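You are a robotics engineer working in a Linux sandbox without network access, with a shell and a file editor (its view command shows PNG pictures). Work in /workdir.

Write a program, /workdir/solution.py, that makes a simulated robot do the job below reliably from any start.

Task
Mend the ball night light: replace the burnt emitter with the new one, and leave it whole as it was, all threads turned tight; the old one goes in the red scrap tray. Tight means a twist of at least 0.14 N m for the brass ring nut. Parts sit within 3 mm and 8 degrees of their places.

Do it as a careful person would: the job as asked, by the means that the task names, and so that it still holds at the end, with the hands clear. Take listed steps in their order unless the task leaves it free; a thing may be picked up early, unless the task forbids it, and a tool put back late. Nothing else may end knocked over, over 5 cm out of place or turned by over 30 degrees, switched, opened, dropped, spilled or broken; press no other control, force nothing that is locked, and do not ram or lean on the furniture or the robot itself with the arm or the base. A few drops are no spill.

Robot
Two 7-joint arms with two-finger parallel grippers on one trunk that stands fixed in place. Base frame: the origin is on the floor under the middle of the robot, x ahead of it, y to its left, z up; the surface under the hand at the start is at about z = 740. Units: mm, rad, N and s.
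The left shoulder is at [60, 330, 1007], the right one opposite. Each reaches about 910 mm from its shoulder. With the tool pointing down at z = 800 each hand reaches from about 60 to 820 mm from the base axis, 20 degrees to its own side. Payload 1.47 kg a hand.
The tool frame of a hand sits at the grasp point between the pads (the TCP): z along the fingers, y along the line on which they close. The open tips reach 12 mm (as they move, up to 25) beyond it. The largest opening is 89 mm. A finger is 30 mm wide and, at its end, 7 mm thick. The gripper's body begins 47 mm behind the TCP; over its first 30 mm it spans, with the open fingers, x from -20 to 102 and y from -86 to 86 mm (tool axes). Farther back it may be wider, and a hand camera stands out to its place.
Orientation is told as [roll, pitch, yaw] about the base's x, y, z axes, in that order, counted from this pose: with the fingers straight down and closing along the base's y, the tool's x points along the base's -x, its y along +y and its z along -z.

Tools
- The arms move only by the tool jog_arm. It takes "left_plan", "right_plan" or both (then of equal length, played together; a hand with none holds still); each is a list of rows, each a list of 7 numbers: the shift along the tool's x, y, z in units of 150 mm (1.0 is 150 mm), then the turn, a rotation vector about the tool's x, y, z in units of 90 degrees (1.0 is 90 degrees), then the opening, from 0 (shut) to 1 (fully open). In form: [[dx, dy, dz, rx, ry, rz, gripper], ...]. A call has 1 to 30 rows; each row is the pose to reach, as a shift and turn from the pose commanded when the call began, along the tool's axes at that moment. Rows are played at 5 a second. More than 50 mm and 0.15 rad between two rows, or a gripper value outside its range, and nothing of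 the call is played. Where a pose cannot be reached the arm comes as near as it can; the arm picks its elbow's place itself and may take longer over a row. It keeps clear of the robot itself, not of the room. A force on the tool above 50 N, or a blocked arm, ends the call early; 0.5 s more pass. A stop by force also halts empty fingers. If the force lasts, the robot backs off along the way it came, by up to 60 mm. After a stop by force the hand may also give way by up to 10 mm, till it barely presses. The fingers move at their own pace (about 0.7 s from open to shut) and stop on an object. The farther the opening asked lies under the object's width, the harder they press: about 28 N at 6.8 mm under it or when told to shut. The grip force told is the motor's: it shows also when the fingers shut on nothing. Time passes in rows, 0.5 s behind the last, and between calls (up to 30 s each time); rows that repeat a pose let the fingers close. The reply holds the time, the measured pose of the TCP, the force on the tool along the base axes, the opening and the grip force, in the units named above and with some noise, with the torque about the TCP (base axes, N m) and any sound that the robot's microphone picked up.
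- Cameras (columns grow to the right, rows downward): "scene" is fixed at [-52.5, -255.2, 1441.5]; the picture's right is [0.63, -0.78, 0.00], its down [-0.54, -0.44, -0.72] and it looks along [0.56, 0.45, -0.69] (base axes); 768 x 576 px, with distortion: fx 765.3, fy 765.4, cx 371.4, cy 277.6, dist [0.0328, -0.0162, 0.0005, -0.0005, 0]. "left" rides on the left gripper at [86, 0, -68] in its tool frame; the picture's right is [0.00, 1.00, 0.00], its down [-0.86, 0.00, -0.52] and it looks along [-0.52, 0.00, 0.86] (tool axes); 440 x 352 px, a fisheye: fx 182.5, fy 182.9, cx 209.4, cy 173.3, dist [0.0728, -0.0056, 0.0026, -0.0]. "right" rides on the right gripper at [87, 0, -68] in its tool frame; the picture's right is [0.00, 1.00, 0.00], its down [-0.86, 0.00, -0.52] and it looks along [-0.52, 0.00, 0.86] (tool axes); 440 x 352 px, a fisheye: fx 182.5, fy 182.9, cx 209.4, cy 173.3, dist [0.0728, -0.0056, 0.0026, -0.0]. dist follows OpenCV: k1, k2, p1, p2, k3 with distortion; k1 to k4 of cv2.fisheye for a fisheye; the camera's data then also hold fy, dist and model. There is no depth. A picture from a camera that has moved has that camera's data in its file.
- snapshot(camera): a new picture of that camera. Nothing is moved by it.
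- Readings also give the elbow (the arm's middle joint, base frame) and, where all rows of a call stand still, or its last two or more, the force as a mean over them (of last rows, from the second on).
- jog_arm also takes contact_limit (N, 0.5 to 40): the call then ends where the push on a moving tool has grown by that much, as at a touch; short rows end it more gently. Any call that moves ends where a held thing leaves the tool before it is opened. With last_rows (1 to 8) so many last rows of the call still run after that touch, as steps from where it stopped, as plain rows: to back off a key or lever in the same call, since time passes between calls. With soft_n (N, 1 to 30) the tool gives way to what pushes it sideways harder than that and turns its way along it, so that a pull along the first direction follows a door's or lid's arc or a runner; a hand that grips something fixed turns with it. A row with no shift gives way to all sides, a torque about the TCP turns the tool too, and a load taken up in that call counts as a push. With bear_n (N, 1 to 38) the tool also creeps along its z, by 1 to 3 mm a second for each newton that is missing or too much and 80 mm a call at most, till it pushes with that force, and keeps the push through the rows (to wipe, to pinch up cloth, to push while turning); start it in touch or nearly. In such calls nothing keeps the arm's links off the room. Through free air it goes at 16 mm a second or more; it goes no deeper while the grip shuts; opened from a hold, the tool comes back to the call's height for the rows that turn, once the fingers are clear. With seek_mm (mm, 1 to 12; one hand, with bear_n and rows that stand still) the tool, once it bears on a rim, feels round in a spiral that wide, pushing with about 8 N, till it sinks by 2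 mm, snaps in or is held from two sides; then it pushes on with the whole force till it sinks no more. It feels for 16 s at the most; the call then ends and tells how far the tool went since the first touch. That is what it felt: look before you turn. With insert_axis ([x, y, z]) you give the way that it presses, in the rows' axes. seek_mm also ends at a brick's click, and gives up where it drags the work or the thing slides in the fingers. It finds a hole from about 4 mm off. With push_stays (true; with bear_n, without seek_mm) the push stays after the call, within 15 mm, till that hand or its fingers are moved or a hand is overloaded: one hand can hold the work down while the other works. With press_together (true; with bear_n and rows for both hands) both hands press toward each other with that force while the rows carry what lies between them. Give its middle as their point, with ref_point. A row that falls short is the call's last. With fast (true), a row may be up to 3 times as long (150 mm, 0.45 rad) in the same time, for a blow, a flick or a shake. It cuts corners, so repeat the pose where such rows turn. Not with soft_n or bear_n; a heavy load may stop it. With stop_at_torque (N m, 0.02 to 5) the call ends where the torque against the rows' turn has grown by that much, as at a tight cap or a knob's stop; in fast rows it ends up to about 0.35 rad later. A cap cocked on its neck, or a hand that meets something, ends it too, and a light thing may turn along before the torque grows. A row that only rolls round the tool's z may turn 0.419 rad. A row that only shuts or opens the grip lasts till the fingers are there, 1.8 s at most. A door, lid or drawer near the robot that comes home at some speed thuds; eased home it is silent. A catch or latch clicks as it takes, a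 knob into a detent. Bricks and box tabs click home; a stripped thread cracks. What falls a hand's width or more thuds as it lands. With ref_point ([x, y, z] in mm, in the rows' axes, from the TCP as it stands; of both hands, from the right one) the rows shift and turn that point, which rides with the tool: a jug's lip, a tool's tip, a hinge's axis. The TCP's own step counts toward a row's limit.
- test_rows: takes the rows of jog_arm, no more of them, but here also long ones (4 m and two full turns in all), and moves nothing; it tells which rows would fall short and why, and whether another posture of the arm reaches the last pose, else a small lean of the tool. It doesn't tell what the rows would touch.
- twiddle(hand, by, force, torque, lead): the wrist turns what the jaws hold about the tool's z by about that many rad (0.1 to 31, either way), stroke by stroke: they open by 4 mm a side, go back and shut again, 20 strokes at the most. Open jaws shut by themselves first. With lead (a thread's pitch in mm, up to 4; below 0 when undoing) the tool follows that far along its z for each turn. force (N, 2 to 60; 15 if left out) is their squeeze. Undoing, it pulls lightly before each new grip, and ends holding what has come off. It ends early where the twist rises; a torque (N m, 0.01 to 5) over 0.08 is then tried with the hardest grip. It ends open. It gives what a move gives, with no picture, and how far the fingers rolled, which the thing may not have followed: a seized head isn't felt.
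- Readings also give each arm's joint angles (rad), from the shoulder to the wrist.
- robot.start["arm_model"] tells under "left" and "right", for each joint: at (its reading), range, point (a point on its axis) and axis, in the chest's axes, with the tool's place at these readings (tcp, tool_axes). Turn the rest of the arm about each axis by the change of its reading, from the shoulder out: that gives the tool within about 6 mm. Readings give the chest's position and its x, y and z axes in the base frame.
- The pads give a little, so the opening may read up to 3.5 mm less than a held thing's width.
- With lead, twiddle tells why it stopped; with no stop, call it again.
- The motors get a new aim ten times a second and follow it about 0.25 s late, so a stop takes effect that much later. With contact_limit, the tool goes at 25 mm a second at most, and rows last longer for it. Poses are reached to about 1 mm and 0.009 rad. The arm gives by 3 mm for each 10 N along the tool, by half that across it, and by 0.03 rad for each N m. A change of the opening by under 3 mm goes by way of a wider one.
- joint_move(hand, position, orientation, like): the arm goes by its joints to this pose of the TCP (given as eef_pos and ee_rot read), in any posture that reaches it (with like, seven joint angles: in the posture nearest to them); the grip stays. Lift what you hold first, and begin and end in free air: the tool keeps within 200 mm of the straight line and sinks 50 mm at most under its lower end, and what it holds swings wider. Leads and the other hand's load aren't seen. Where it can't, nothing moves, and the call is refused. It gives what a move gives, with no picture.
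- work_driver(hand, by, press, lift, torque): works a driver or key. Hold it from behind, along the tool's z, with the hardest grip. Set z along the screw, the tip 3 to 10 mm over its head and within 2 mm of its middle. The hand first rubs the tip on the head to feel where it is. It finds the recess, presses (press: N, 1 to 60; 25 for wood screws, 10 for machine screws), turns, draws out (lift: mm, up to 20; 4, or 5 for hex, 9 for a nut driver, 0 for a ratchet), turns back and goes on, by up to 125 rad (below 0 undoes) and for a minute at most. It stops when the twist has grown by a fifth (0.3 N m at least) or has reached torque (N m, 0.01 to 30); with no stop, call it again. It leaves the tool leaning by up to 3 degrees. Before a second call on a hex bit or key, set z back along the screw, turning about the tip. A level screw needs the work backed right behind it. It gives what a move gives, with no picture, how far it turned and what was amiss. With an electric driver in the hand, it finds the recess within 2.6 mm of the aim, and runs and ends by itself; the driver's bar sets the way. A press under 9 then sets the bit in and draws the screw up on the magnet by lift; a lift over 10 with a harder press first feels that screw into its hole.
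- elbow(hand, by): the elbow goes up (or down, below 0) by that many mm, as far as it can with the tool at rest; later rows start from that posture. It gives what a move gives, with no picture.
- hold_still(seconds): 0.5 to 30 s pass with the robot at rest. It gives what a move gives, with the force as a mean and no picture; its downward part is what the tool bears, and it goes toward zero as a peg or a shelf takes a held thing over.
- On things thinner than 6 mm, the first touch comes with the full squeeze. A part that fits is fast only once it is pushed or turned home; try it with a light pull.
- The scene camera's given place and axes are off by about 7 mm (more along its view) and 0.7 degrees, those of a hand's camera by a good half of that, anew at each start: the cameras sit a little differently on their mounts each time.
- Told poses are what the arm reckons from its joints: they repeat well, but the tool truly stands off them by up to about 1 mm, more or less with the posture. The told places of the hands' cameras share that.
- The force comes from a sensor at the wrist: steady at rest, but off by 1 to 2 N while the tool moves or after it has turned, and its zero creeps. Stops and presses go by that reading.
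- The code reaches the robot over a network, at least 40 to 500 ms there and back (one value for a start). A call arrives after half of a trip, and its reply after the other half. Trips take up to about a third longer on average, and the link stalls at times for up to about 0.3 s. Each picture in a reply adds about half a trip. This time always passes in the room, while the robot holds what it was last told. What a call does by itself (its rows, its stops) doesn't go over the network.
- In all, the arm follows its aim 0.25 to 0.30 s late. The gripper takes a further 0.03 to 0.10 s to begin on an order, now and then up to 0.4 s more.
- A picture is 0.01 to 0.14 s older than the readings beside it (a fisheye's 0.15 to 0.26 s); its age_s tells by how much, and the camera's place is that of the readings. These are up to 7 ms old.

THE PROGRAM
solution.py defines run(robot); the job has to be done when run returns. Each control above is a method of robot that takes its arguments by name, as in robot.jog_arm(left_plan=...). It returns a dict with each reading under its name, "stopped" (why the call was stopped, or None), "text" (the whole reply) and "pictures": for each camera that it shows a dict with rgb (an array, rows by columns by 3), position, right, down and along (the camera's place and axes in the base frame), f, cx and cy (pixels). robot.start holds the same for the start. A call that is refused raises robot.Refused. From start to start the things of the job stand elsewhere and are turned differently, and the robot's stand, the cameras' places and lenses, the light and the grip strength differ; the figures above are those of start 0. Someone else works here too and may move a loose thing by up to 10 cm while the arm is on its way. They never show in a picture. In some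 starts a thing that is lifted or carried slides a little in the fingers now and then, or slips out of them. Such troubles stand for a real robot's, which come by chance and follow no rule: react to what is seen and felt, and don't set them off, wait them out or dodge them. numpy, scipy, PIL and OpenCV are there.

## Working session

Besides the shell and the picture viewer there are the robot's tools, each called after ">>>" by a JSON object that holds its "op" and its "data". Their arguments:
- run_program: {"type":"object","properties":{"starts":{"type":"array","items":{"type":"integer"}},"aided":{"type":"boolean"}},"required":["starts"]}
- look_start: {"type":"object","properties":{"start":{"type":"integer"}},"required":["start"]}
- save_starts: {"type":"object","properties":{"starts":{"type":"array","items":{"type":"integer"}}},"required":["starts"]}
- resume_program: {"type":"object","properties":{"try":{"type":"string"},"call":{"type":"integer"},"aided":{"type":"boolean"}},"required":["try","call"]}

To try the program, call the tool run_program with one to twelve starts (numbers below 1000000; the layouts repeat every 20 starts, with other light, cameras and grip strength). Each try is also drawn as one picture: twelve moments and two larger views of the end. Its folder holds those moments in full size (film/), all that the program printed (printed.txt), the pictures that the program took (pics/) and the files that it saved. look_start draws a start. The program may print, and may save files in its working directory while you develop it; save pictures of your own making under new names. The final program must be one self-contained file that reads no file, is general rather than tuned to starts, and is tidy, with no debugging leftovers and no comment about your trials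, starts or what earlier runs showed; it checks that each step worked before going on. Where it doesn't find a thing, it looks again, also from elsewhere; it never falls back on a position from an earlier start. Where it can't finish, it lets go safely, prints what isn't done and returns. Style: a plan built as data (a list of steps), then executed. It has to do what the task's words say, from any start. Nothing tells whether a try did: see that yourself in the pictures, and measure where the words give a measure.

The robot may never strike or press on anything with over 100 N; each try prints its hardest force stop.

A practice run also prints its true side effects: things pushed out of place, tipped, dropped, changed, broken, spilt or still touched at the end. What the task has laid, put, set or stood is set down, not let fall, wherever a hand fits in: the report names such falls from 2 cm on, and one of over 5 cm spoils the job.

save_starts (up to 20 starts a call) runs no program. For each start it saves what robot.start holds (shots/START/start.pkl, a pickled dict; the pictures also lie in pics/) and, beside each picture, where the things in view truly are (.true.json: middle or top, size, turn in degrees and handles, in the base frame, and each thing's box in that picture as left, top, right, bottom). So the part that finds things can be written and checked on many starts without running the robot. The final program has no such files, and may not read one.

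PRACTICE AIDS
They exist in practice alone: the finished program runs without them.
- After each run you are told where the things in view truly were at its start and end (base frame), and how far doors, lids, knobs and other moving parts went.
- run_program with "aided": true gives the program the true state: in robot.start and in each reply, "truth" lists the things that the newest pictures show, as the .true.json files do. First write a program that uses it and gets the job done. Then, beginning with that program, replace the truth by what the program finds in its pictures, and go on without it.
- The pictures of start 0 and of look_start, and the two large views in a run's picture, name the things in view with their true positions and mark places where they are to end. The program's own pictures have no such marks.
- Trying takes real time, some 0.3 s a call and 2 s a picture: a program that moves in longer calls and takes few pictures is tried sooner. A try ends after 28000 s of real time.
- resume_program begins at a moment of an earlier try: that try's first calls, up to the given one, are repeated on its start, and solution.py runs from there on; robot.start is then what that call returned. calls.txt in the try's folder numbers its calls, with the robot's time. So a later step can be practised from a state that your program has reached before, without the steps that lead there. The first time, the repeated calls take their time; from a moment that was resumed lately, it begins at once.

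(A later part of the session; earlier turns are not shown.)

```bash
cd /workdir && sed -n 420,830p solution.py
```

```text
    if shown.mean() < 0.3:
        return None
    points, along, outward = points[shown], along[shown], outward[shown]
    fine = outline.pixel / 4
    half = int(play / fine) + 16
    offsets = np.arange(-half, half + 1) * fine
    strips = points[:, None] + outward[:, None] * offsets[:, None]
    colours = np.mean([view.sample(strips + k * outline.pixel * along[:, None])[0] for k in (-1.2, 0, 1.2)], axis=0)
    slope = 4 * gaussian_filter1d(np.sqrt(colours + 8), 2.5, axis=1, order=1)
    edge = (slope @ BLUE_TO_GREEN).clip(0) if blue else np.linalg.norm(slope @ ANY_CONTRAST.T, axis=2)
    each = np.arange(len(points))
    shifts = np.mgrid[-play:play:2 * fine, -play:play:2 * fine].reshape(2, -1).T
    shifts = shifts[np.linalg.norm(shifts, axis=1) <= play] @ outline.plane
    trials = np.rint(shifts @ outward.T / fine).astype(int) + half
    best = trials[np.tanh(edge / 0.6)[each, trials].mean(axis=1).argmax()]
    peak = (edge * (abs(np.arange(len(offsets)) - best[:, None]) <= 7)).argmax(axis=1)
    clear = (abs(peak - best) <= 4) & (edge[each, peak] > 2.5 * np.median(edge[each, best + 15]))
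    return Edges(view.project(strips[each, peak]), np.tanh(edge[each, peak] / 0.6), clear.mean())


def misfit(view, cloud, edges):
    """How far the edges lie off the cloud's outline, in weighted pixels."""
    outline = Outline(view, cloud)
    return edges.strength * outline.outside(view.rays(edges.pixels)) / outline.pixel


def fit_shape(view, shape, guess, play, covers=(), blue=False):
    """The numbers near the guess for which shape(numbers) suits the picture, and how well it does."""
    for reach in (play, min(play, 3)):
        edges = find_edges(view, shape(guess), reach, covers, blue)
        if edges is None:
            return guess, 0.0
        guess = guess + least_squares(lambda change: misfit(view, shape(guess + change), edges),
                                      np.zeros(len(guess)), loss="soft_l1", f_scale=0.4, max_nfev=15).x
    return guess, edges.match


def fit_place(view, part, guess, play, covers=()):
    """Where an upright part stands near the guess, and how well its outline suits the picture."""
    cloud = part.points(guess[2] * UP)
    xy, match = fit_shape(view, lambda xy: cloud + at(xy, 0), guess[:2], play, covers, blue=part is FOOT)
    return at(xy, guess[2]), match


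def lamp_covers(foot, parts):
    return [part.points(foot + part.seat * UP) for part in parts]


def fit_mount(views, told, foot):
    """The camera mount and the lamp's place with which all views of the whole lamp agree."""
    doubt = np.array([1, 1, 1.3, 0.0023, 0.0023, 0.0023, 0.0025])

    def clouds(state):
        return lamp_covers(at(state[7:], BOARD), (FOOT, BALL, NUT, REFLECTOR))

    def errors(state):
        solids = clouds(state)
        for view in views:
            view.set_mount(state)
        return np.concatenate([misfit(view, solids[k], edges) for view, k, edges in found]
                              + [(state[:7] - told) / doubt])

    best = np.r_[told, foot[:2]]
    for play in (14, 4, 2):
        solids = clouds(best)
        found = [(view, 0, find_edges(view, solids[0], play, solids[1:], blue=True)) for view in views]
        found += [(view, 1, find_edges(view, solids[1], play)) for view in views]
        found = [entry for entry in found if entry[2] and entry[2].match > 0.25]
        if len(found) < len(views):
            raise Trouble("the lamp's outline does not show")
        best = least_squares(errors, best, loss="soft_l1", f_scale=0.4, x_scale=np.r_[doubt, 1, 1], max_nfev=12).x
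        left_over = np.median(abs(errors(best)))
    if left_over > 0.5:
        raise Trouble("the views of the lamp do not agree")
    return best[:7], at(best[7:], BOARD)


CELL = 2.0
TABLE_GRID = np.mgrid[100:950:CELL, -450:550:CELL].transpose(1, 2, 0)


def disc(radius):
    """A filter that takes the mean over a disc of grid cells."""
    cells = cv2.getStructuringElement(cv2.MORPH_ELLIPSE, [2 * round(radius / CELL) + 1] * 2)
    return cells.astype(np.float32) / cells.sum()


@dataclass
class Oblong:
    """A rectangle on the level; its yaw is that of the long sides."""
    middle: np.ndarray
    yaw: float
    half: np.ndarray

    @property
    def sides(self):
        return toward(np.array([self.yaw, self.yaw + QUARTER]))

    def depth(self, places):
        """How far inside the places lie."""
        return (self.half - abs((np.asarray(places)[..., :2] - self.middle) @ self.sides.T)).min(axis=-1)

    def border(self, count):
        spokes = circle(count)
        return self.middle + (self.half * spokes / abs(spokes).max(axis=1, keepdims=True)) @ self.sides


def oblong_round(mask):
    """The smallest rectangle round the largest patch in a mask over the table, or None."""
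    mask = cv2.morphologyEx(mask.astype(np.uint8), cv2.MORPH_OPEN, np.ones((5, 5)))
    patches = cv2.findContours(mask.T.copy(), cv2.RETR_EXTERNAL, cv2.CHAIN_APPROX_SIMPLE)[0]
    if not patches:
        return None
    middle, size, angle = cv2.minAreaRect(max(patches, key=cv2.contourArea))
    return Oblong(TABLE_GRID[0, 0] + CELL * np.array(middle), np.radians(angle) + QUARTER * (size[1] > size[0]),
                  CELL * np.array([max(size), min(size)]) / 2)


def green_share(views):
    """For each cell of the table, in what share of the views that have it in sight it is green."""
    cells = at(TABLE_GRID, BOARD)
    return sum(view.shows("green", cells) for view in views) / sum(view.sample(cells)[1] for view in views).clip(1)


def tray_in(view):
    """The scrap tray, or None where it is not in plain sight."""
    tray = oblong_round(view.shows("red", at(TABLE_GRID, TRAY_RIM - 1)) & view.shows("red", at(TABLE_GRID, TRAY_FLOOR)))
    if tray is None or abs(tray.half - TRAY_HALF).max() > 6.5:
        return None
    return Oblong(tray.middle, tray.yaw, TRAY_HALF)


def find_spots(view, part, allowed):
    """Places within the allowed mask that show the part's colour and outline, the likeliest first."""
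    mask = view.shows(part.colour, at(TABLE_GRID, BOARD + np.mean(part.rings, axis=0)[1])).astype(np.float32)
    inner, outer = (cv2.filter2D(mask, -1, disc(part.radius + extra)) for extra in (0, 12))
    share = (part.radius / (part.radius + 12)) ** 2
    score = allowed * (inner - outer) / (1 - share)
    fits = []
    while score.max() > 0.2 and len(fits) < 8:
        spot = TABLE_GRID[np.unravel_index(score.argmax(), score.shape)]
        score[apart(TABLE_GRID, spot) < part.radius + 12] = 0
        fits.append(fit_place(view, part, at(spot, BOARD), 0.7 * part.height))
    return [place for place, match in sorted(fits, key=lambda fit: -fit[1]) if match > 0.4]


def middle_suits(view, part, place):
    """Tell the small parts apart: the new emitter's middle is yellow, the lens's neither that nor burnt black."""
    middle, rim = (view.sample(place + at(radius * circle(12), z), view.smooth)[0]
                   for radius, z in ((1.5, 12), (10.5, 10)))
    yellow = np.percentile(view.hue(rim)[:, 1], 20) - np.median(view.hue(middle)[:, 1]) > 0.25
    black = middle.mean() < 0.6 * rim.mean()
    return {NEW: yellow, LENS: not (yellow or black)}.get(part, True)


def darkest_spot(view, place):
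    """How many times darker than both its sides the ball's darkest spot is, and its direction from the middle."""
    middle = place + BALL_MIDDLE * UP
    spokes = unit(BALL.points(place) - middle)
    facing = spokes @ unit(view.origin - middle)
    light = view.sample(middle + BALL.radius * spokes, view.smooth)[0].mean(axis=1) + 10
    spots = spokes[facing > 0.5]
    sides = (abs(spots @ spokes.T - 0.9) < 0.03) & (abs(spots[:, 2:] - spokes[:, 2]) < 0.1) & (facing > 0.25)
    contrast = np.where(sides, light, light.max()).min(axis=1) / light[facing > 0.5]
    contrast -= spots[:, 2].clip(0)     # the hand's shadow may dim the top
    return contrast.max(), *spots[contrast.argmax()]


def post_turn(view, foot):
    """The yaw of the square post's faces, as a phasor of four times that angle."""
    patch = np.mgrid[-11:11.1:0.25, -11:11.1:0.25].transpose(1, 2, 0)
    light = np.sqrt(view.sample(foot + at(patch, FOOT.height - 2))[0][..., 2] + 8)
    slope_x, slope_y = np.gradient(cv2.GaussianBlur(light, None, 1.5))
    slope = (slope_x + 1j * slope_y)[apart(patch, (0, 0)) < 10]
    return np.sum(abs(slope) ** 2 * np.exp(4j * np.angle(slope))) / np.sum(abs(slope) ** 2)


def socket_turn(view, place):
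    """The yaw of the four dots that mark an emitter's socket faces, as a phasor like the post's."""
    angles = np.arange(72) * 2 * np.pi / 72
    rings = place + at(np.linspace(7.3, 9.3, 5)[:, None, None] * toward(angles), 10)
    light = np.log(view.sample(rings)[0].mean(axis=(0, 2)) + 4)
    dips = (np.minimum(np.roll(light, 4), np.roll(light, -4)) - light).clip(0)
    return np.sum(dips ** 2 * np.exp(4j * angles)) / (np.sum(dips ** 2) + 0.02)


# ---------------------------------------------------------------------------- knowing

class Bench:
    """Where things are. A part whose whereabouts are in doubt is listed both as fitted and as loose."""

    def __init__(self):
        self.board = self.tray = self.foot = None
        self.clutter = None     # mask of the cells on the board where something else is in the way
        self.fitted = {BURNT, LENS, REFLECTOR, NUT, BALL}
        self.loose = {NEW: None}

    @property
    def top(self):
        return BOARD + max(part.seat + part.height for part in {FOOT, *self.fitted})

    def seat(self, part):
        return self.foot + part.seat * UP

    def grounded(self, place):
        """The place on the surface that lies under it."""
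        if apart(place, self.foot) < FOOT.radius:
            return at(place, BOARD + FOOT.rings[-1][1])
        if self.tray.depth(place) > 0:
            return at(place, TRAY_FLOOR)
        return at(place, BOARD if self.board.depth(place) > -4 else TABLE)

    @property
    def backward(self):
        """The way across the board, toward the leaflet that leans behind it."""
        return self.board.sides[1] * np.sign(self.board.sides[1, 0])

    def behind(self, places):
        """How far behind the board the places lie."""
        return (places[..., :2] - self.board.middle) @ self.backward - self.board.half[1]

    def in_tray(self, part):
        return part not in self.fitted and self.tray.depth(self.loose[part]) > 10

    def others(self, part):
        return [(other, place) for other, place in self.loose.items() if other is not part and place is not None]

    def vacant(self, places, part):
        """Whether neither the lamp's neck nor another part is known to stand at the places."""
        return np.min([apart(places, place) for _, place in [(FOOT, self.foot), *self.others(part)]], axis=0) > 20

    def shun(self, place):
        self.clutter |= apart(TABLE_GRID, place) < 8

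    def obstacles(self, part, near):
        """Points on everything near a place but that part."""
        rims = [Oblong(self.tray.middle, self.tray.yaw, TRAY_HALF - wall).border(90) for wall in (0, 5)]
        border, cells = self.board.border(600), TABLE_GRID[::2, ::2]
        leaflet = [at(border[self.behind(border) > -1] + (25 + rise / 2) * self.backward, TABLE + rise)
                   for rise in range(20, 160, 30)]
        points = np.vstack([FOOT.points(self.foot), self.foot + at(20 * circle(36), self.top - BOARD),
                            at(np.vstack(rims), TRAY_RIM), at(TABLE_GRID[self.clutter], BOARD + 6),
                            at(border, BOARD), at(cells[self.board.depth(cells) > 0], BOARD), *leaflet,
                            *(other.points(place) for other, place in self.others(part))])
        return points[(apart(points, near) < 130) & (points[:, 2] > near[2])]

    def room(self, places, part):
        """How far the places lie from everything but that part."""
        gaps = [apart(places, place) - other.radius for other, place in [(FOOT, self.foot), *self.others(part)]]
        return np.min([*gaps, -self.tray.depth(places)], axis=0)

    def free_spot(self, part, shoulder):
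        """A place to put the part aside: beside the lamp, in easy reach, with room for the hand."""
        reach, room, depth = apart(TABLE_GRID, shoulder), self.room(TABLE_GRID, part), self.board.depth(TABLE_GRID)
        bare = CELL * distance_transform_edt(~self.clutter)
        usable = (np.min([room, depth, bare], axis=0) > part.radius + 10) & (reach > 300) & (reach < 690)
        if not usable.any():
            raise Trouble("there is no room on the board")
        cost = (apart(TABLE_GRID, self.foot) + 0.4 * abs(reach - min(apart(self.foot, shoulder), 600))
                + 10 * (65 - room).clip(0) + 3 * (50 - bare).clip(0) + 2 * (60 - depth).clip(0))
        return at(TABLE_GRID[usable][cost[usable].argmin()], BOARD)


# ---------------------------------------------------------------------------- working

WIND = 1.3                  # how far the wrist is wound as a rule; it leaves room for a stroke
WINDS = np.arange(0.4, 5.5, 0.1)
STROKE = 4.1                # rad
THREAD = 3 * 2 * np.pi      # rad from tight to off
LEAD = 1.5 / (2 * np.pi)    # mm for each rad
TIGHT = 0.14                # N m
MOST_SLIDE = 18             # how far a part can sink in the fingers and still be held
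AHEAD = np.array([450.0, 50.0, 1000.0])
LOOKOUTS = [((-60, -130), 1.0), ((-30, 90), 0.8), ((-120, -20), 0.5), ((-40, -80), 2.2), ((-40, 220), 1.8)]


class Job:
    def __init__(self, robot):
        self.robot, self.arm, self.bench = robot, Arm(robot, "left"), Bench()
        camera = robot.start["pictures"]["left"]
        offset = np.array([camera[k] for k in ("right", "down", "along")]) @ (camera["position"] - self.arm.position)
        self.told_mount = self.mount = np.r_[offset, 0, 0, 0, 0]
        self.held = None
        self.in_hand = None         # the place of the gripped part, in tool axes
        self.grip_wind = self.grip_lean = 0.0
        self.undone = 0.0           # rad by which the nut stands off tight

    # ---- getting about and looking

    def travel(self, place, yaw=None, lean=None, opening=WIDE_OPEN):
        """Rise clear of everything and cross over to above a place."""
        arm = self.arm
        height = self.bench.top + 8 + (self.held.hold + MOST_SLIDE if self.held else TIP)
        if arm.aim[2] < height - 2:
            arm.move(at(arm.aim, height), step=15)
        arm.move(at(place, max(height, place[2])), arm.yaw_at(place, WIND) if yaw is None else yaw,
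                 arm.lean_at(place) if lean is None else lean, opening=None if self.held else opening,
                 step=30, rest=1)

    def look(self):
        picture = self.robot.snapshot(camera="left")["pictures"]["left"]
        return View(picture, self.arm.position, self.arm.axes, self.arm.width, self.mount)

    def look_at(self, place, wind=WIND, beyond=50):
        """A view from nearly above; the TCP stands beyond the place, since the camera trails it."""
        yaw = self.arm.yaw_at(place, wind)
        tcp = place + at(beyond * toward(yaw), 0)
        if self.bench.board:
            tcp[:2] -= max(self.bench.behind(tcp) + 25, 0) * self.bench.backward
        self.travel(self.arm.within(820, tcp), yaw)
        return self.look()

    def scan(self):
        """Wide views from one lookout after another."""
        for offset, wind in LOOKOUTS:
            middle = self.bench.board.middle if self.bench.board else AHEAD[:2]
            yield self.look_at(at(middle + offset, BOARD + 230), wind, beyond=0)

    def guesses(self, part, last_seen, allowed):
        """Places where a part may be: where it was last, then what looks like it from higher up."""
        if last_seen is not None:
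            yield last_seen
            yield from find_spots(self.look_at(at(last_seen, BOARD + 180)), part, allowed)[:3]
        for view in self.scan():
            yield from find_spots(view, part, allowed)[:3]

    def find_lamp(self, opening=WIDE_OPEN):
        """Bring the hand over the lamp, and return the view from there."""
        bench = self.bench
        for guess in self.guesses(FOOT, bench.foot, bench.board.depth(TABLE_GRID) > 0):
            for _ in range(3):
                self.travel(at(guess, BOARD), opening=opening)
                view, covers = self.look(), lamp_covers(at(guess, BOARD), bench.fitted)
                covers += [self.held.points(self.held_place)] if self.held else []
                place, match = fit_place(view, FOOT, at(guess, BOARD), 10, covers)
                if match < 0.6:
                    break
                if apart(place, guess) < 3:
                    bench.foot = place
                    return view
                guess = place
        raise Trouble("the lamp is not to be seen")

    def find_loose(self, part):
        """If a part stands off the lamp, update its place and return a view of it."""
        bench = self.bench
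        if part not in bench.loose:
            return None
        allowed = ((bench.board.depth(TABLE_GRID) > -130) & (bench.behind(TABLE_GRID) < 15)
                   & (apart(TABLE_GRID, self.arm.shoulder) > 210) & bench.vacant(TABLE_GRID, part))
        for guess in self.guesses(part, bench.loose[part], allowed):
            for _ in range(3):
                guess = bench.grounded(guess)
                try:
                    view = self.look_at(guess)
                except OutOfReach:
                    break
                place, match = fit_place(view, part, guess, 10)
                if not (match > part.likeness and middle_suits(view, part, place) and bench.vacant(place, part)):
                    break
                if np.linalg.norm(bench.grounded(place) - guess) < 4:
                    bench.loose[part] = place
                    bench.fitted.discard(part)
                    return view
                guess = place
        if part not in bench.fitted:
            raise Trouble(f"the {part.name} is not to be seen")
        return None

    def find_tray(self):
        """Update the tray's place, and return a view of it."""
        for view in chain([self.look_at(at(self.bench.tray.middle, BOARD + 100), beyond=70)], self.scan()):
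            tray = tray_in(view)
            if tray:
                self.bench.tray = tray
                return view
        raise Trouble("the scrap tray is not to be seen")

    def take_stock(self):
        """Look whether everything is still where it was."""
        bench = self.bench
        if bench.tray:
            self.find_lamp()
            self.find_tray()
            for part, _ in bench.others(None):
                if not (part is BURNT and bench.in_tray(part)):
                    self.find_loose(part)

    # ---- taking and leaving

    @property
    def held_place(self):
        return self.arm.position + self.arm.axes @ self.in_hand

    def grips(self, part):
        return -4 < self.arm.width - part.width < 3

    def roomiest_pose(self, part, place, opening, winds=WINDS, slides=(0,)):
        """The TCP, yaw and lean with which the fingers stand round a part and keep clear of the rest."""
        lean, obstacles = self.arm.lean_at(place), self.bench.obstacles(part, place)
        # Leaning fingers take the part near their lower corner.
        tip = place + (part.hold - TIP) * UP + np.linalg.norm(lean) * at(16 * toward(self.arm.bearing(place)), 11)

        def pose(wind, slide):
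            yaw = self.arm.yaw_at(place, wind)
            return tip + tool_axes(yaw, lean) @ [slide, 0, -TIP], yaw, lean

        def merit(choice):
            tcp, yaw, _ = pose(*choice)
            gap = clearance(obstacles, tcp, tool_axes(yaw, lean), opening)
            return min(3 * gap, 2 + gap / 3, 5) - 0.4 * abs(choice[0] - WIND) - 0.5 * abs(choice[1])
```

```bash
cd /workdir && sed -n 830,1221p solution.py
```

```text
            return min(3 * gap, 2 + gap / 3, 5) - 0.4 * abs(choice[0] - WIND) - 0.5 * abs(choice[1])

        return pose(*max(product(winds, slides), key=merit))

    def grip(self, part, place):
        """Shut the fingers on a part that stands between them."""
        arm = self.arm
        self.in_hand = (place - arm.position) @ arm.axes * [1, 0, 1]
        self.grip_wind, self.grip_lean = arm.yaw - arm.bearing(place), np.linalg.norm(arm.lean)
        arm.tare()
        arm.jog(opening=part.width - 10)
        if not self.grips(part):
            raise Trouble(f"the {part.name} is not between the fingers")

    def grip_fitted(self, part):
        self.find_lamp(part.width + 20)
        place = self.bench.seat(part) + (LEAD * min(self.undone, THREAD) if part is NUT else 0) * UP
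        self.arm.descend(place + (part.hold - TIP) * UP - TIP * self.arm.axes[:, 2])
        self.bench.loose[part] = None       # in doubt until it is felt
        self.grip(part, place)
        del self.bench.loose[part]

    def comes_free(self):
        """Pull gently on what is gripped. If the whole lamp comes along, set it back."""
        start = self.arm.aim
        self.arm.move(start + 10 * UP, step=3, rest=1)
        free = self.arm.force[2] > -4.5
        if not free:
            self.arm.move(start, step=3)
        return free

    def lift(self, part):
        if not self.comes_free():
            raise Trouble(f"the {part.name} does not come off")
        self.held = part
        self.bench.fitted.discard(part)
        self.bench.loose.pop(part, None)

    def pick(self, part, winds=WINDS):
        """Take up a loose part that has just been seen."""
        arm, place = self.arm, self.bench.loose[part]
        opening = part.width + np.clip(self.bench.room(place, part) - part.radius - 10, 10, 20)
        lean = np.linalg.norm(arm.lean_at(place))
        level_winds = [wind for wind in winds if lean * abs(np.sin(wind)) < 0.15] or [np.pi]
        slides = np.linspace(-10, 10, 11) * (1 - lean / MOST_LEAN) ** 2
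        tcp, yaw, lean = self.roomiest_pose(part, place, opening, level_winds, slides)
        self.travel(tcp, yaw, lean, opening)
        try:
            arm.descend(tcp)
        except Trouble:
            for side in (1, -1):
                self.bench.shun(tcp + side * (opening / 2 + 5) * arm.axes[:, 1])
            raise
        self.grip(part, place)
        self.lift(part)

    def lower(self, place, yaw, lean):
        """Lower the held part onto a place, and tell how far above it the part came to rest."""
        tcp = place - tool_axes(yaw, lean) @ self.in_hand
        self.travel(tcp, yaw, lean)
        above = self.arm.touch_down(tcp)
        if not self.grips(self.held):
            raise Trouble(f"the {self.held.name} has slipped out")
        return above

    def release(self, spread=18):
        self.arm.jog(opening=self.held.width + spread)
        self.held = None

    def set_down(self, place, yaw, lean, spread=18):
        if self.lower(place, yaw, lean) > MOST_SLIDE:
            raise Trouble("something lies in the way")
        self.bench.loose[self.held] = place
        self.release(spread)

    def put_aside(self):
        """Stand the held part on a bare place on the board."""
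        arm, bench, part = self.arm, self.bench, self.held
        spot = bench.free_spot(part, arm.shoulder)
        winds = [self.grip_wind] if self.grip_lean > 0.02 else WINDS
        _, yaw, _ = self.roomiest_pose(part, spot, part.width + 20, winds)
        self.travel(spot, yaw)
        patch = apart(TABLE_GRID, spot) < part.radius + 8
        if self.look().shows("green", at(TABLE_GRID[patch], BOARD)).mean() < 0.95:
            bench.shun(spot)
            raise Trouble("something lies in the way")
        self.set_down(spot, yaw, arm.outward(spot, self.grip_lean))

    def roll_ball(self, wind, angle):
        """Tip the ball, so that the side goes down which faces away from the camera when it is taken."""
        arm = self.arm
        self.find_loose(BALL)
        self.pick(BALL, [wind])
        place = self.bench.grounded(self.held_place)
        yaw, lean = arm.yaw_at(place, np.pi), arm.outward(place, angle)
        self.in_hand += BALL_MIDDLE * UP @ (arm.axes - tool_axes(yaw, lean))
        self.set_down(place, yaw, lean)

    def right_ball(self):
        """Roll the loose ball till its hole shows, and then till the hole is underneath."""
        for _ in range(6):
            self.lay_ready(BALL)
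            place = self.bench.loose[BALL]
            contrast, x, y, z = max(darkest_spot(self.look_at(place, wind, beyond=-80), place)
                                    for wind in np.linspace(0.5, 5.7, 6))
            if contrast > 1.4:
                wind = (np.arctan2(y, x) - self.arm.bearing(place)) % (2 * np.pi)
                if not WINDS[0] < wind < WINDS[-1]:
                    self.roll_ball(QUARTER, 0)
                    wind = (wind + QUARTER) % (2 * np.pi)
                rolls = int(np.arccos(-z) / 0.8) + 1
                for number in range(rolls):
                    self.roll_ball(np.pi if number else wind, np.arccos(-z) / rolls)
                return
            self.roll_ball(np.pi, MOST_LEAN)

    def recover(self):
        """After a failed step: put down what is held, or note that it is lost, and draw back."""
        arm, part = self.arm, self.held
        if part and self.grips(part):
            self.put_aside()
        elif part:
            self.bench.fitted.add(part)
            self.bench.loose[part] = self.bench.grounded(arm.position)
            self.held = None
        arm.jog(opening=arm.width + 6)
        arm.jog(at(arm.aim, max(arm.aim[2], AHEAD[2] if arm.cramped else self.bench.top + 40)), step=15, rest=1)
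        if arm.cramped and arm.position[2] > AHEAD[2] - 30:
            arm.square_up(AHEAD, WIND)

    # ---- fitting

    def set_on(self, part, yaw=None):
        """Lower the held part onto the lamp, and tell how far above its seat it came to rest."""
        view = self.find_lamp()
        seen, match = fit_place(view, part, self.held_place, 8)
        if match > 0.75 and apart(seen, self.held_place) > 3.5:
            raise Trouble(f"the {part.name} has slid in the fingers")
        seat = self.bench.seat(part)
        return self.lower(seat, self.arm.yaw if yaw is None else yaw, self.arm.lean_at(seat))

    @property
    def above_seat(self):
        return self.held_place[2] - self.bench.seat(self.held)[2]

    def leave_fitted(self, part):
        if self.above_seat > 3:
            raise Trouble(f"the {part.name} does not go home")
        self.bench.fitted.add(part)
        self.release()

    def feel(self, part, height, opening=4, force=None):
        """Check with the fingertips that a fitted part stands as high as it should; press it first if asked."""
        tcp = self.bench.seat(part) + (height + TIP) * UP
        self.travel(tcp + 12 * UP, opening=opening)
        self.arm.touch_down(tcp)
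        if force:
            self.arm.press(force)
        above = self.arm.position[2] - tcp[2]
        self.arm.jog(self.arm.aim + 8 * UP)
        if abs(above) > 2.5:
            raise Trouble(f"the {part.name} does not sit right")

    def regrip_nut(self, yaw):
        """Let go of the nut, wind the wrist and take it again."""
        arm = self.arm
        place = self.bench.seat(NUT) + LEAD * np.clip(self.undone, 0, THREAD) * UP
        arm.jog(opening=NUT.width + 10)
        arm.jog(yaw=yaw)
        arm.move(place + NUT.hold * UP, yaw, (0, 0), rest=1)
        self.grip(NUT, place)

    def turn_nut(self, angle, **how):
        """Turn the gripped nut along its thread, a positive angle undoing it; tell why it stopped early."""
        arm = self.arm
        start = arm.yaw
        stopped = arm.jog(arm.aim + LEAD * angle * UP, start + angle, **how)
        self.undone += arm.yaw - start
        return stopped

    def pull_tight(self):
        """Turn the nut on in small steps, each weighed at rest, and tell whether it has got tight."""
        self.regrip_nut(self.arm.yaw)
        self.arm.jog(self.arm.aim - 1.2 * UP)       # a light push keeps the lamp from turning along
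        twists = []
        while len(twists) < 2 or (len(twists) < 10 and max(twists[-2:]) > 0.06):
            self.turn_nut(-0.06, rest=2)
            twists.append(self.arm.twist)
            # A twist that stays level means that the whole lamp begins to turn.
            if twists[-1] > 1.5 * TIGHT or sum(twist > 1.2 * TIGHT for twist in twists) > 3:
                return True
        return False

    # ---- the steps of the plan

    def get_ready(self):
        Arm(self.robot, "right").raise_forearm(0.8)
        self.arm.square_up(AHEAD, WIND)

    def survey(self):
        """Find the board, the lamp and the tray, and learn from the lamp how the camera sits on the hand."""
        bench, views, lamps = self.bench, [], []
        for view in self.scan():
            views.append(view)
            bench.board = oblong_round(green_share(views) > 0)
            if bench.board:
                lamps = find_spots(view, FOOT, bench.board.depth(TABLE_GRID) > 0) or lamps
                whole = abs(bench.board.half - BOARD_HALF).max() < 12
                if len(views) > 1 and whole and lamps and any(map(tray_in, views)):
                    break
        else:
            raise Trouble("the board with the lamp and the tray is not to be seen")
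        views.append(self.look_at(at(lamps[0], BOARD + 150), 0.9, beyond=60))
        views += [self.look_at(at(lamps[0], BOARD), wind, beyond=0) for wind in (1, 5, 3)]
        self.mount, bench.foot = fit_mount(views, self.told_mount, lamps[0])
        green = green_share(views)
        bench.board = oblong_round(green > 0.3)
        bench.tray = next(filter(None, map(tray_in, views)), None)
        if not bench.tray:
            raise Trouble("the scrap tray is not to be seen")
        bench.clutter = (green < 0.3) & (bench.board.depth(TABLE_GRID) > 8) & (bench.room(TABLE_GRID, NEW) > 20)

    def lay_ready(self, part):
        """See that a part stands flat on the board, in reach from straight above, and return a view of it."""
        self.take_off(part)
        view = self.find_loose(part)
        place = self.bench.loose[part]
        if self.bench.board.depth(place) > part.radius and not self.arm.lean_at(place).any():
            return view
        self.pick(part)
        self.put_aside()
        return self.find_loose(part)

    def take_off(self, part):
        if part in self.bench.fitted and not self.find_loose(part):
            self.grip_fitted(part)
            self.lift(part)
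            self.put_aside()

    def draw_near(self):
        """Slide the lamp a little nearer if the upright hand hardly reaches it."""
        arm, foot = self.arm, self.bench.foot
        if arm.lean_at(foot).any():
            self.grip_fitted(NUT)
            self.bench.foot = arm.within(max(apart(foot, arm.shoulder) - 42, 690), foot)
            arm.jog(arm.aim + self.bench.foot - foot, step=3)
            arm.jog(opening=NUT.width + 18)

    def unscrew(self):
        if self.find_loose(NUT):
            return
        self.grip_fitted(NUT)
        start = self.arm.yaw
        for _ in range(10):
            if self.undone > THREAD + 1 and self.comes_free():
                self.held = NUT
                self.bench.fitted.discard(NUT)
                self.put_aside()
                return
            self.arm.jog(self.arm.aim - 0.5 * UP)
            if self.turn_nut(STROKE / 2) or self.turn_nut(STROKE / 2):
                raise Trouble("the ring nut is stuck")
            self.regrip_nut(start)
        raise Trouble("the ring nut does not come off")

    def scrap(self, part):
        bench = self.bench
        if not bench.in_tray(part):
            if self.find_loose(part):
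                self.pick(part)
            else:
                self.grip_fitted(part)
                self.lift(part)
            self.find_tray()
            place = self.arm.within(858, at(bench.tray.middle, TRAY_FLOOR))
            _, yaw, lean = self.roomiest_pose(part, place, part.width + 6)
            self.set_down(place + 15 * np.linalg.norm(lean) * UP, yaw, lean, spread=6)
        if self.find_tray().shows("red", bench.loose[part] + at(7 * circle(12), 9)).mean() > 0.7:
            self.find_loose(part)
        if not bench.in_tray(part):
            raise Trouble(f"the {part.name} is not in the tray")

    def plug_in(self, part):
        """Turn the emitter's square socket to suit the post, push it on till it snaps, and press it level."""
        arm, bench = self.arm, self.bench
        self.take_off(part)
        self.find_lamp()
        post = post_turn(self.look_at(bench.foot, beyond=55), bench.foot)
        socket = socket_turn(self.lay_ready(part), bench.loose[part])
        self.pick(part)
        usual = arm.yaw_at(bench.foot, WIND + 0.4)
        self.set_on(part, usual + wrap(arm.yaw + np.angle(post / socket) / 4 - usual, QUARTER))
        arm.press(10)
        self.leave_fitted(part)
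        self.feel(part, 10, opening=12, force=13)

    def lay_on(self, part):
        self.lay_ready(part)
        self.pick(part)
        self.set_on(part)
        self.leave_fitted(part)
        self.feel(part, part.height)

    def screw_on(self):
        arm, bench = self.arm, self.bench
        if self.find_loose(NUT):
            self.undone = THREAD
            self.lay_ready(NUT)
            self.pick(NUT)
            if self.set_on(NUT) > LEAD * THREAD + MOST_SLIDE:
                raise Trouble("the ring nut does not reach its thread")
            arm.press(3)
            bench.fitted.add(NUT)
            self.release(spread=10)
        else:
            self.grip_fitted(NUT)
        start = arm.yaw_at(bench.foot, WIND) + STROKE
        for _ in range(14):
            self.regrip_nut(start)
            # The twist reading drifts as the wrist turns, so the thread's end gets a short stroke of its own.
            free = min(self.undone - 0.8, STROKE)
            if free > 0.3:
                resists = any(self.turn_nut(-free / 2, turn=0.14, stop_at_torque=0.12) for _ in range(2))
            else:
                resists = self.turn_nut(-1.0, turn=0.07, stop_at_torque=0.1)
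            if resists and self.pull_tight():
                arm.jog(opening=NUT.width + 18)
                if self.undone < 1.5:
                    return
                self.unscrew()
                raise Trouble("the ring nut jams on its thread")
        raise Trouble("the ring nut does not get tight")

    def snap_on(self):
        self.lay_ready(BALL)
        self.pick(BALL)
        snaps = self.arm.snaps_heard
        self.set_on(BALL)
        self.arm.press(7)
        if self.arm.snaps_heard == snaps:
            if self.above_seat > 4:
                self.put_aside()
                self.right_ball()
            raise Trouble("the ball has not snapped on")
        self.leave_fitted(BALL)

    def withdraw(self):
        self.travel(at(self.arm.aim, self.bench.top + 100))


PLAN = [
    ("get the arms ready", Job.get_ready),
    ("find the lamp and the tray", Job.survey),
    ("lay the new emitter ready", Job.lay_ready, NEW),
    ("take off the ball", Job.take_off, BALL),
    ("have the lamp within reach", Job.draw_near),
    ("unscrew the ring nut", Job.unscrew),
    ("take off the reflector", Job.take_off, REFLECTOR),
    ("take off the lens", Job.take_off, LENS),
    ("put the burnt emitter in the scrap tray", Job.scrap, BURNT),
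    ("plug in the new emitter", Job.plug_in, NEW),
    ("put back the lens", Job.lay_on, LENS),
    ("put back the reflector", Job.lay_on, REFLECTOR),
    ("screw the ring nut tight", Job.screw_on),
    ("snap on the ball", Job.snap_on),
    ("take the hand clear", Job.withdraw),
]
ATTEMPTS = 6


def attempt(job, words, step, *parts):
    """Run a step until it works, putting things in order after each failure."""
    for number in range(ATTEMPTS):
        try:
            if number:
                job.recover()
                job.take_stock()
            step(job, *parts)
            return True
        except (Trouble, job.robot.Refused) as trouble:
            print(f"Could not {words}: {trouble}")
    return False


def run(robot):
    job = Job(robot)
    for number, step in enumerate(PLAN):
        if not attempt(job, *step):
            attempt(job, "let go", Job.recover)
            print("Not done: " + "; ".join(words for words, *_ in PLAN[number:]))
            return
    print("The night light is mended.")
```

```bash
cd /workdir; ls runs | tail -25; ls runs/037_120 2>/dev/null | head
```

```text
036_start115
036_start116
036_start117
036_start118
036_start119
036_start172
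036_start85
037_start120
037_start121
037_start122
037_start123
037_start124
037_start125
037_start126
037_start127
037_start128
037_start129
038_start114
038_start39
038_start46
038_start70
038_start76
038_start85
038_start86
038_start93
```

>>> {"op": "run_program", "data": {"starts": [130,131,192,133,134,135,136,137,138,139]}}

```text
start 130: the program ran to its end; ended at 527 s after 281 calls; force stops 0; side effects: none; picture: runs/039_start130/film.png
truly, at the start (base frame, mm): night light foot middle [436.0, 116.0, 770.0], turned -149.0 degrees; silver reflector middle [436.0, 116.0, 803.0], turned -149.0 degrees; new emitter middle [322.0, -148.0, 747.0], turned -23.0 degrees; brass ring nut middle [436.0, 116.0, 783.0], turned -149.0 degrees; night light ball middle [436.0, 116.0, 834.0], turned -149.0 degrees; red scrap tray top [422.0, -137.0, 752.0], turned 24.0 degrees; red scrap tray middle [422.0, -137.0, 759.0], turned 24.0 degrees; green project board middle [466.0, 88.0, 748.0], turned -90.0 degrees; night light leaflet middle [764.0, -35.0, 873.0], turned -86.0 degrees
truly, at the end (base frame, mm): night light foot middle [434.0, 117.0, 770.0], turned -149.0 degrees; silver reflector middle [435.0, 117.0, 803.0], turned -149.0 degrees; brass ring nut middle [434.0, 117.0, 783.0], turned -51.0 degrees; night light ball middle [435.0, 117.0, 834.0], turned -149.0 degrees; burnt emitter middle [422.0, -138.0, 759.0], turned -80.0 degrees; red scrap tray top [423.0, -137.0, 752.0], turned 24.0 degrees; green project board middle [467.0, 88.0, 748.0], turned -90.0 degrees; red scrap tray middle [423.0, -137.0, 759.0], turned 24.0 degrees; night light leaflet middle [764.0, -35.0, 873.0], turned -86.0 degrees
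The night light is mended.

start 131: the program ran to its end; ended at 439 s after 269 calls; force stops 0; side effects: none; picture: runs/039_start131/film.png
truly, at the start (base frame, mm): night light foot middle [455.0, 65.0, 770.0], turned -102.0 degrees; silver reflector middle [455.0, 65.0, 803.0], turned -102.0 degrees; new emitter middle [336.0, 48.0, 755.0], turned -126.0 degrees; brass ring nut middle [455.0, 65.0, 783.0], turned -102.0 degrees; night light ball middle [455.0, 65.0, 834.0], turned -102.0 degrees; red scrap tray top [462.0, -82.0, 752.0], turned -90.0 degrees; red scrap tray middle [462.0, -82.0, 759.0], turned -90.0 degrees; green project board middle [412.0, 108.0, 748.0], turned -90.0 degrees; night light leaflet middle [681.0, 126.0, 873.0], turned -93.0 degrees
truly, at the end (base frame, mm): night light foot middle [453.0, 66.0, 770.0], turned -102.0 degrees; silver reflector middle [454.0, 66.0, 803.0], turned -101.0 degrees; brass ring nut middle [453.0, 66.0, 783.0], turned 0.0 degrees; night light ball middle [454.0, 66.0, 834.0], turned -102.0 degrees; burnt emitter middle [461.0, -82.0, 759.0], turned -143.0 degrees; red scrap tray top [462.0, -82.0, 752.0], turned -90.0 degrees; green project board middle [412.0, 108.0, 748.0], turned -90.0 degrees; red scrap tray middle [462.0, -82.0, 759.0], turned -90.0 degrees; night light leaflet middle [681.0, 126.0, 873.0], turned -93.0 degrees
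The night light is mended.

start 192: the program ran to its end; ended at 511 s after 297 calls; force stops 0; side effects: none; picture: runs/039_start192/film.png
truly, at the start (base frame, mm): night light foot middle [708.0, 33.0, 770.0], turned -128.0 degrees; silver reflector middle [708.0, 33.0, 803.0], turned -128.0 degrees; new emitter middle [582.0, -75.0, 751.0], turned 117.0 degrees; brass ring nut middle [708.0, 33.0, 783.0], turned -128.0 degrees; night light ball middle [708.0, 33.0, 834.0], turned -128.0 degrees; red scrap tray top [700.0, -170.0, 752.0], turned 89.0 degrees; red scrap tray middle [700.0, -170.0, 759.0], turned 89.0 degrees; green project board middle [718.0, 39.0, 748.0], turned -92.0 degrees
truly, at the end (base frame, mm): night light foot middle [691.0, 41.0, 770.0], turned -128.0 degrees; silver reflector middle [691.0, 41.0, 803.0], turned -126.0 degrees; brass ring nut middle [691.0, 41.0, 783.0], turned -30.0 degrees; night light ball middle [691.0, 41.0, 834.0], turned -127.0 degrees; burnt emitter middle [703.0, -172.0, 759.0], turned -175.0 degrees; red scrap tray top [700.0, -170.0, 752.0], turned 89.0 degrees; green project board middle [718.0, 39.0, 748.0], turned -92.0 degrees; red scrap tray middle [700.0, -170.0, 759.0], turned 89.0 degrees; night light leaflet middle [1029.0, 123.0, 873.0], turned -74.0 degrees
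The night light is mended.

start 133: the program ran to its end; ended at 373 s after 229 calls; force stops 0; side effects: night hood is still touched; picture: runs/039_start133/film.png
truly, at the start (base frame, mm): night light foot middle [442.0, 135.0, 770.0], turned -72.0 degrees; silver reflector middle [442.0, 135.0, 803.0], turned -72.0 degrees; new emitter middle [298.0, 65.0, 747.0], turned 176.0 degrees; brass ring nut middle [442.0, 135.0, 783.0], turned -72.0 degrees; night light ball middle [442.0, 135.0, 834.0], turned -72.0 degrees; red scrap tray top [408.0, -99.0, 752.0], turned -179.0 degrees; red scrap tray middle [408.0, -99.0, 759.0], turned -179.0 degrees; green project board middle [473.0, 124.0, 748.0], turned -90.0 degrees; night light leaflet middle [743.0, 87.0, 873.0], turned -100.0 degrees
truly, at the end (base frame, mm): night light foot middle [442.0, 136.0, 770.0], turned -72.0 degrees; frosted lens middle [441.0, 136.0, 802.0], turned -54.0 degrees; silver reflector middle [445.0, 340.0, 768.0], turned -23.0 degrees; new emitter middle [442.0, 136.0, 793.0], turned -167.0 degrees; brass ring nut middle [500.0, 36.0, 756.0], turned 12.0 degrees; night light ball middle [415.0, 22.0, 768.0], turned -77.0 degrees; burnt emitter middle [408.0, -99.0, 759.0], turned -27.0 degrees; red scrap tray top [408.0, -99.0, 752.0], turned -179.0 degrees; green project board middle [473.0, 124.0, 748.0], turned -90.0 degrees; night light leaflet middle [743.0, 87.0, 873.0], turned -100.0 degrees; red scrap tray middle [408.0, -99.0, 759.0], turned -179.0 degrees
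Could not put back the reflector: the reflector does not go home
Could not put back the reflector: something lies in the way
Could not put back the reflector: something lies in the way
Could not put back the reflector: something lies in the way
Could not put back the reflector: something lies in the way
Could not put back the reflector: something lies in the way
Could not let go: something lies in the way
Could not let go: something lies in the way
Could not let go: something lies in the way
Could not let go: something lies in the way
Could not let go: something lies in the way
Could not let go: something lies in the way
Not done: put back the reflector; screw the ring nut tight; snap on the ball; take the hand clear

start 134: the program ran to its end; ended at 1207 s after 690 calls; force stops 0; side effects: none; picture: runs/039_start134/film.png
truly, at the start (base frame, mm): night light foot middle [371.0, 16.0, 770.0], turned -112.0 degrees; silver reflector middle [371.0, 16.0, 803.0], turned -112.0 degrees; new emitter middle [243.0, -191.0, 747.0], turned 16.0 degrees; brass ring nut middle [371.0, 16.0, 783.0], turned -112.0 degrees; night light ball middle [371.0, 16.0, 834.0], turned -112.0 degrees; red scrap tray top [521.0, -29.0, 752.0], turned -46.0 degrees; green project board middle [412.0, 8.0, 748.0], turned -90.0 degrees; red scrap tray middle [521.0, -29.0, 759.0], turned -46.0 degrees; night light leaflet middle [723.0, -46.0, 873.0], turned -87.0 degrees
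truly, at the end (base frame, mm): night light foot middle [372.0, 16.0, 770.0], turned -112.0 degrees; silver reflector middle [372.0, 16.0, 803.0], turned -112.0 degrees; brass ring nut middle [372.0, 16.0, 783.0], turned -4.0 degrees; night light ball middle [372.0, 16.0, 834.0], turned -97.0 degrees; burnt emitter middle [523.0, -28.0, 759.0], turned -105.0 degrees; red scrap tray top [522.0, -29.0, 752.0], turned -46.0 degrees; green project board middle [413.0, 8.0, 748.0], turned -90.0 degrees; red scrap tray middle [522.0, -29.0, 759.0], turned -46.0 degrees; night light leaflet middle [723.0, -46.0, 873.0], turned -87.0 degrees
Could not put back the lens: stopped in row 8 (left hand): the held thing left the tool; the commanded pose is now the measured one
Could not snap on the ball: the ball has not snapped on
Could not snap on the ball: the ball has not snapped on
Could not snap on the ball: the ball has not snapped on
The night light is mended.

start 135: the program ran to its end; ended at 454 s after 267 calls; force stops 0; side effects: none; picture: runs/039_start135/film.png
truly, at the start (base frame, mm): night light foot middle [366.0, 93.0, 770.0], turned -74.0 degrees; silver reflector middle [366.0, 93.0, 803.0], turned -74.0 degrees; new emitter middle [460.0, 97.0, 755.0], turned 131.0 degrees; brass ring nut middle [366.0, 93.0, 783.0], turned -74.0 degrees; night light ball middle [366.0, 93.0, 834.0], turned -74.0 degrees; red scrap tray top [360.0, -162.0, 752.0], turned -82.0 degrees; red scrap tray middle [360.0, -162.0, 759.0], turned -82.0 degrees; night light leaflet middle [718.0, 166.0, 873.0], turned -100.0 degrees; green project board middle [413.0, 62.0, 748.0], turned -94.0 degrees
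truly, at the end (base frame, mm): night light foot middle [365.0, 93.0, 770.0], turned -74.0 degrees; silver reflector middle [366.0, 93.0, 803.0], turned -74.0 degrees; brass ring nut middle [365.0, 93.0, 783.0], turned 27.0 degrees; night light ball middle [366.0, 93.0, 834.0], turned -74.0 degrees; burnt emitter middle [360.0, -163.0, 759.0], turned -110.0 degrees; red scrap tray top [360.0, -162.0, 752.0], turned -82.0 degrees; green project board middle [413.0, 62.0, 748.0], turned -94.0 degrees; red scrap tray middle [360.0, -162.0, 759.0], turned -82.0 degrees; night light leaflet middle [718.0, 166.0, 873.0], turned -100.0 degrees
The night light is mended.

start 136: the program ran to its end; ended at 543 s after 269 calls; force stops 0; side effects: none; picture: runs/039_start136/film.png
truly, at the start (base frame, mm): night light foot middle [533.0, 97.0, 770.0], turned -57.0 degrees; silver reflector middle [533.0, 97.0, 803.0], turned -57.0 degrees; new emitter middle [619.0, 4.0, 755.0], turned -93.0 degrees; brass ring nut middle [533.0, 97.0, 783.0], turned -57.0 degrees; night light ball middle [533.0, 97.0, 834.0], turned -57.0 degrees; red scrap tray top [559.0, -110.0, 752.0], turned -32.0 degrees; red scrap tray middle [559.0, -110.0, 759.0], turned -32.0 degrees; green project board middle [570.0, 90.0, 748.0], turned -85.0 degrees
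truly, at the end (base frame, mm): night light foot middle [532.0, 97.0, 770.0], turned -57.0 degrees; silver reflector middle [532.0, 97.0, 803.0], turned -56.0 degrees; brass ring nut middle [532.0, 97.0, 783.0], turned 47.0 degrees; night light ball middle [532.0, 97.0, 834.0], turned -57.0 degrees; burnt emitter middle [558.0, -111.0, 759.0], turned -49.0 degrees; red scrap tray top [559.0, -110.0, 752.0], turned -32.0 degrees; green project board middle [570.0, 90.0, 748.0], turned -85.0 degrees; red scrap tray middle [559.0, -110.0, 759.0], turned -32.0 degrees; night light leaflet middle [893.0, 15.0, 873.0], turned -104.0 degrees
The night light is mended.

start 137: the program ran to its end; ended at 448 s after 272 calls; force stops 0; side effects: none; picture: runs/039_start137/film.png
truly, at the start (base frame, mm): night light foot middle [459.0, 121.0, 770.0], turned -147.0 degrees; silver reflector middle [459.0, 121.0, 803.0], turned -147.0 degrees; new emitter middle [417.0, 18.0, 755.0], turned -160.0 degrees; brass ring nut middle [459.0, 121.0, 783.0], turned -147.0 degrees; night light ball middle [459.0, 121.0, 834.0], turned -147.0 degrees; red scrap tray top [306.0, -75.0, 752.0], turned -170.0 degrees; red scrap tray middle [306.0, -75.0, 759.0], turned -170.0 degrees; green project board middle [429.0, 79.0, 748.0], turned -94.0 degrees; night light leaflet middle [738.0, 119.0, 873.0], turned -92.0 degrees
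truly, at the end (base frame, mm): night light foot middle [457.0, 122.0, 770.0], turned -149.0 degrees; silver reflector middle [458.0, 122.0, 803.0], turned -112.0 degrees; brass ring nut middle [457.0, 122.0, 783.0], turned -53.0 degrees; night light ball middle [458.0, 122.0, 834.0], turned -148.0 degrees; burnt emitter middle [306.0, -74.0, 759.0], turned -92.0 degrees; red scrap tray top [307.0, -75.0, 752.0], turned -170.0 degrees; green project board middle [429.0, 79.0, 748.0], turned -94.0 degrees; night light leaflet middle [738.0, 119.0, 873.0], turned -92.0 degrees; red scrap tray middle [307.0, -75.0, 759.0], turned -170.0 degrees
The night light is mended.

start 138: the program ran to its end; ended at 483 s after 273 calls; force stops 0; side effects: none; picture: runs/039_start138/film.png
truly, at the start (base frame, mm): night light foot middle [449.0, 61.0, 770.0], turned -77.0 degrees; silver reflector middle [449.0, 61.0, 803.0], turned -77.0 degrees; new emitter middle [554.0, 30.0, 755.0], turned 138.0 degrees; brass ring nut middle [449.0, 61.0, 783.0], turned -77.0 degrees; night light ball middle [449.0, 61.0, 834.0], turned -77.0 degrees; red scrap tray top [504.0, -81.0, 752.0], turned -107.0 degrees; red scrap tray middle [504.0, -81.0, 759.0], turned -107.0 degrees; green project board middle [464.0, 66.0, 748.0], turned -85.0 degrees; night light leaflet middle [773.0, 163.0, 873.0], turned -103.0 degrees
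truly, at the end (base frame, mm): night light foot middle [448.0, 62.0, 770.0], turned -77.0 degrees; silver reflector middle [448.0, 62.0, 803.0], turned -77.0 degrees; brass ring nut middle [448.0, 62.0, 783.0], turned 26.0 degrees; night light ball middle [448.0, 62.0, 834.0], turned -77.0 degrees; burnt emitter middle [504.0, -81.0, 759.0], turned -137.0 degrees; red scrap tray top [504.0, -81.0, 752.0], turned -107.0 degrees; green project board middle [464.0, 66.0, 748.0], turned -85.0 degrees; red scrap tray middle [504.0, -81.0, 759.0], turned -107.0 degrees; night light leaflet middle [773.0, 163.0, 873.0], turned -103.0 degrees
The night light is mended.

start 139: the program ran to its end; ended at 437 s after 266 calls; force stops 0; side effects: none; picture: runs/039_start139/film.png
truly, at the start (base frame, mm): night light foot middle [428.0, 118.0, 770.0], turned -69.0 degrees; silver reflector middle [428.0, 118.0, 803.0], turned -69.0 degrees; new emitter middle [359.0, -102.0, 755.0], turned -48.0 degrees; brass ring nut middle [428.0, 118.0, 783.0], turned -69.0 degrees; night light ball middle [428.0, 118.0, 834.0], turned -69.0 degrees; red scrap tray top [481.0, -84.0, 752.0], turned -113.0 degrees; red scrap tray middle [481.0, -84.0, 759.0], turned -113.0 degrees; green project board middle [457.0, 74.0, 748.0], turned -98.0 degrees; night light leaflet middle [750.0, -73.0, 873.0], turned -88.0 degrees
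truly, at the end (base frame, mm): night light foot middle [427.0, 119.0, 770.0], turned -69.0 degrees; silver reflector middle [428.0, 118.0, 803.0], turned -69.0 degrees; brass ring nut middle [427.0, 119.0, 783.0], turned 31.0 degrees; night light ball middle [428.0, 118.0, 834.0], turned -70.0 degrees; burnt emitter middle [480.0, -84.0, 759.0], turned -135.0 degrees; red scrap tray top [481.0, -85.0, 752.0], turned -113.0 degrees; green project board middle [457.0, 74.0, 748.0], turned -98.0 degrees; red scrap tray middle [481.0, -85.0, 759.0], turned -113.0 degrees; night light leaflet middle [750.0, -73.0, 873.0], turned -88.0 degrees
The night light is mended.
```

```bash
cd /workdir; ls runs/039_start133; ls runs/039_start133/pics | grep -v json | tail -30; tail -90 runs/039_start133/calls.txt | cut -c1-260
```

```text
calls.txt
film
film.png
pics
printed.txt
solution.py
042_left.png
050_left.png
059_left.png
110_left.png
118_left.png
125_left.png
134_left.png
141_left.png
149_left.png
156_left.png
164_left.png
166_left.png
168_left.png
170_left.png
178_left.png
200_left.png
207_left.png
219_left.png
227_left.png
235_left.png
237_left.png
239_left.png
241_left.png
243_left.png
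245_left.png
247_left.png
249_left.png
251_left.png
259_left.png
261_left.png
140 251.0 s jog_arm
141 251.2 s snapshot
142 252.6 s jog_arm
143 255.5 s jog_arm
144 256.6 s jog_arm
145 258.2 s jog_arm
146 259.9 s jog_arm
147 261.6 s jog_arm
148 261.8 s snapshot
149 263.6 s jog_arm
150 265.4 s jog_arm
151 267.0 s jog_arm
152 268.3 s jog_arm
153 269.4 s jog_arm
154 272.1 s jog_arm
155 273.0 s jog_arm
156 274.3 s jog_arm
157 275.4 s jog_arm
158 277.1 s jog_arm
159 278.2 s jog_arm
160 280.9 s jog_arm
161 283.6 s jog_arm
162 284.4 s jog_arm
163 285.3 s jog_arm
164 286.2 s jog_arm
165 287.9 s jog_arm
166 288.8 s jog_arm
167 290.9 s jog_arm
168 291.0 s snapshot
169 292.4 s jog_arm
170 295.7 s jog_arm
171 297.0 s jog_arm
172 298.7 s jog_arm
173 300.4 s jog_arm
174 302.1 s jog_arm
175 302.2 s snapshot
176 303.4 s jog_arm
177 305.1 s jog_arm
178 308.0 s jog_arm
179 309.0 s jog_arm
180 310.1 s jog_arm
181 311.2 s jog_arm
182 312.3 s jog_arm
183 315.3 s jog_arm
184 316.2 s jog_arm
185 318.3 s jog_arm
186 318.4 s snapshot
187 319.8 s jog_arm
188 323.3 s jog_arm
189 324.6 s jog_arm
190 326.3 s jog_arm
191 328.2 s jog_arm
192 329.9 s jog_arm
193 330.0 s snapshot
194 331.2 s jog_arm
195 333.6 s jog_arm
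196 334.7 s jog_arm
197 335.8 s jog_arm
198 337.1 s jog_arm
199 338.8 s jog_arm
200 338.9 s snapshot
201 340.3 s jog_arm
202 340.5 s snapshot
203 342.2 s jog_arm
204 342.4 s snapshot
205 344.0 s jog_arm
206 344.1 s snapshot
207 345.7 s jog_arm
208 345.9 s snapshot
209 347.6 s jog_arm
210 347.8 s snapshot
211 350.2 s jog_arm
212 350.3 s snapshot
213 351.7 s jog_arm
214 351.9 s snapshot
215 354.4 s jog_arm
216 354.6 s snapshot
217 355.7 s jog_arm
218 359.5 s jog_arm
219 360.6 s jog_arm
220 361.7 s jog_arm
221 363.4 s jog_arm
222 364.5 s jog_arm
223 364.6 s snapshot
224 366.0 s jog_arm
225 366.2 s snapshot
226 367.3 s jog_arm
227 371.1 s jog_arm
228 372.2 s jog_arm
229 373.3 s jog_arm
```

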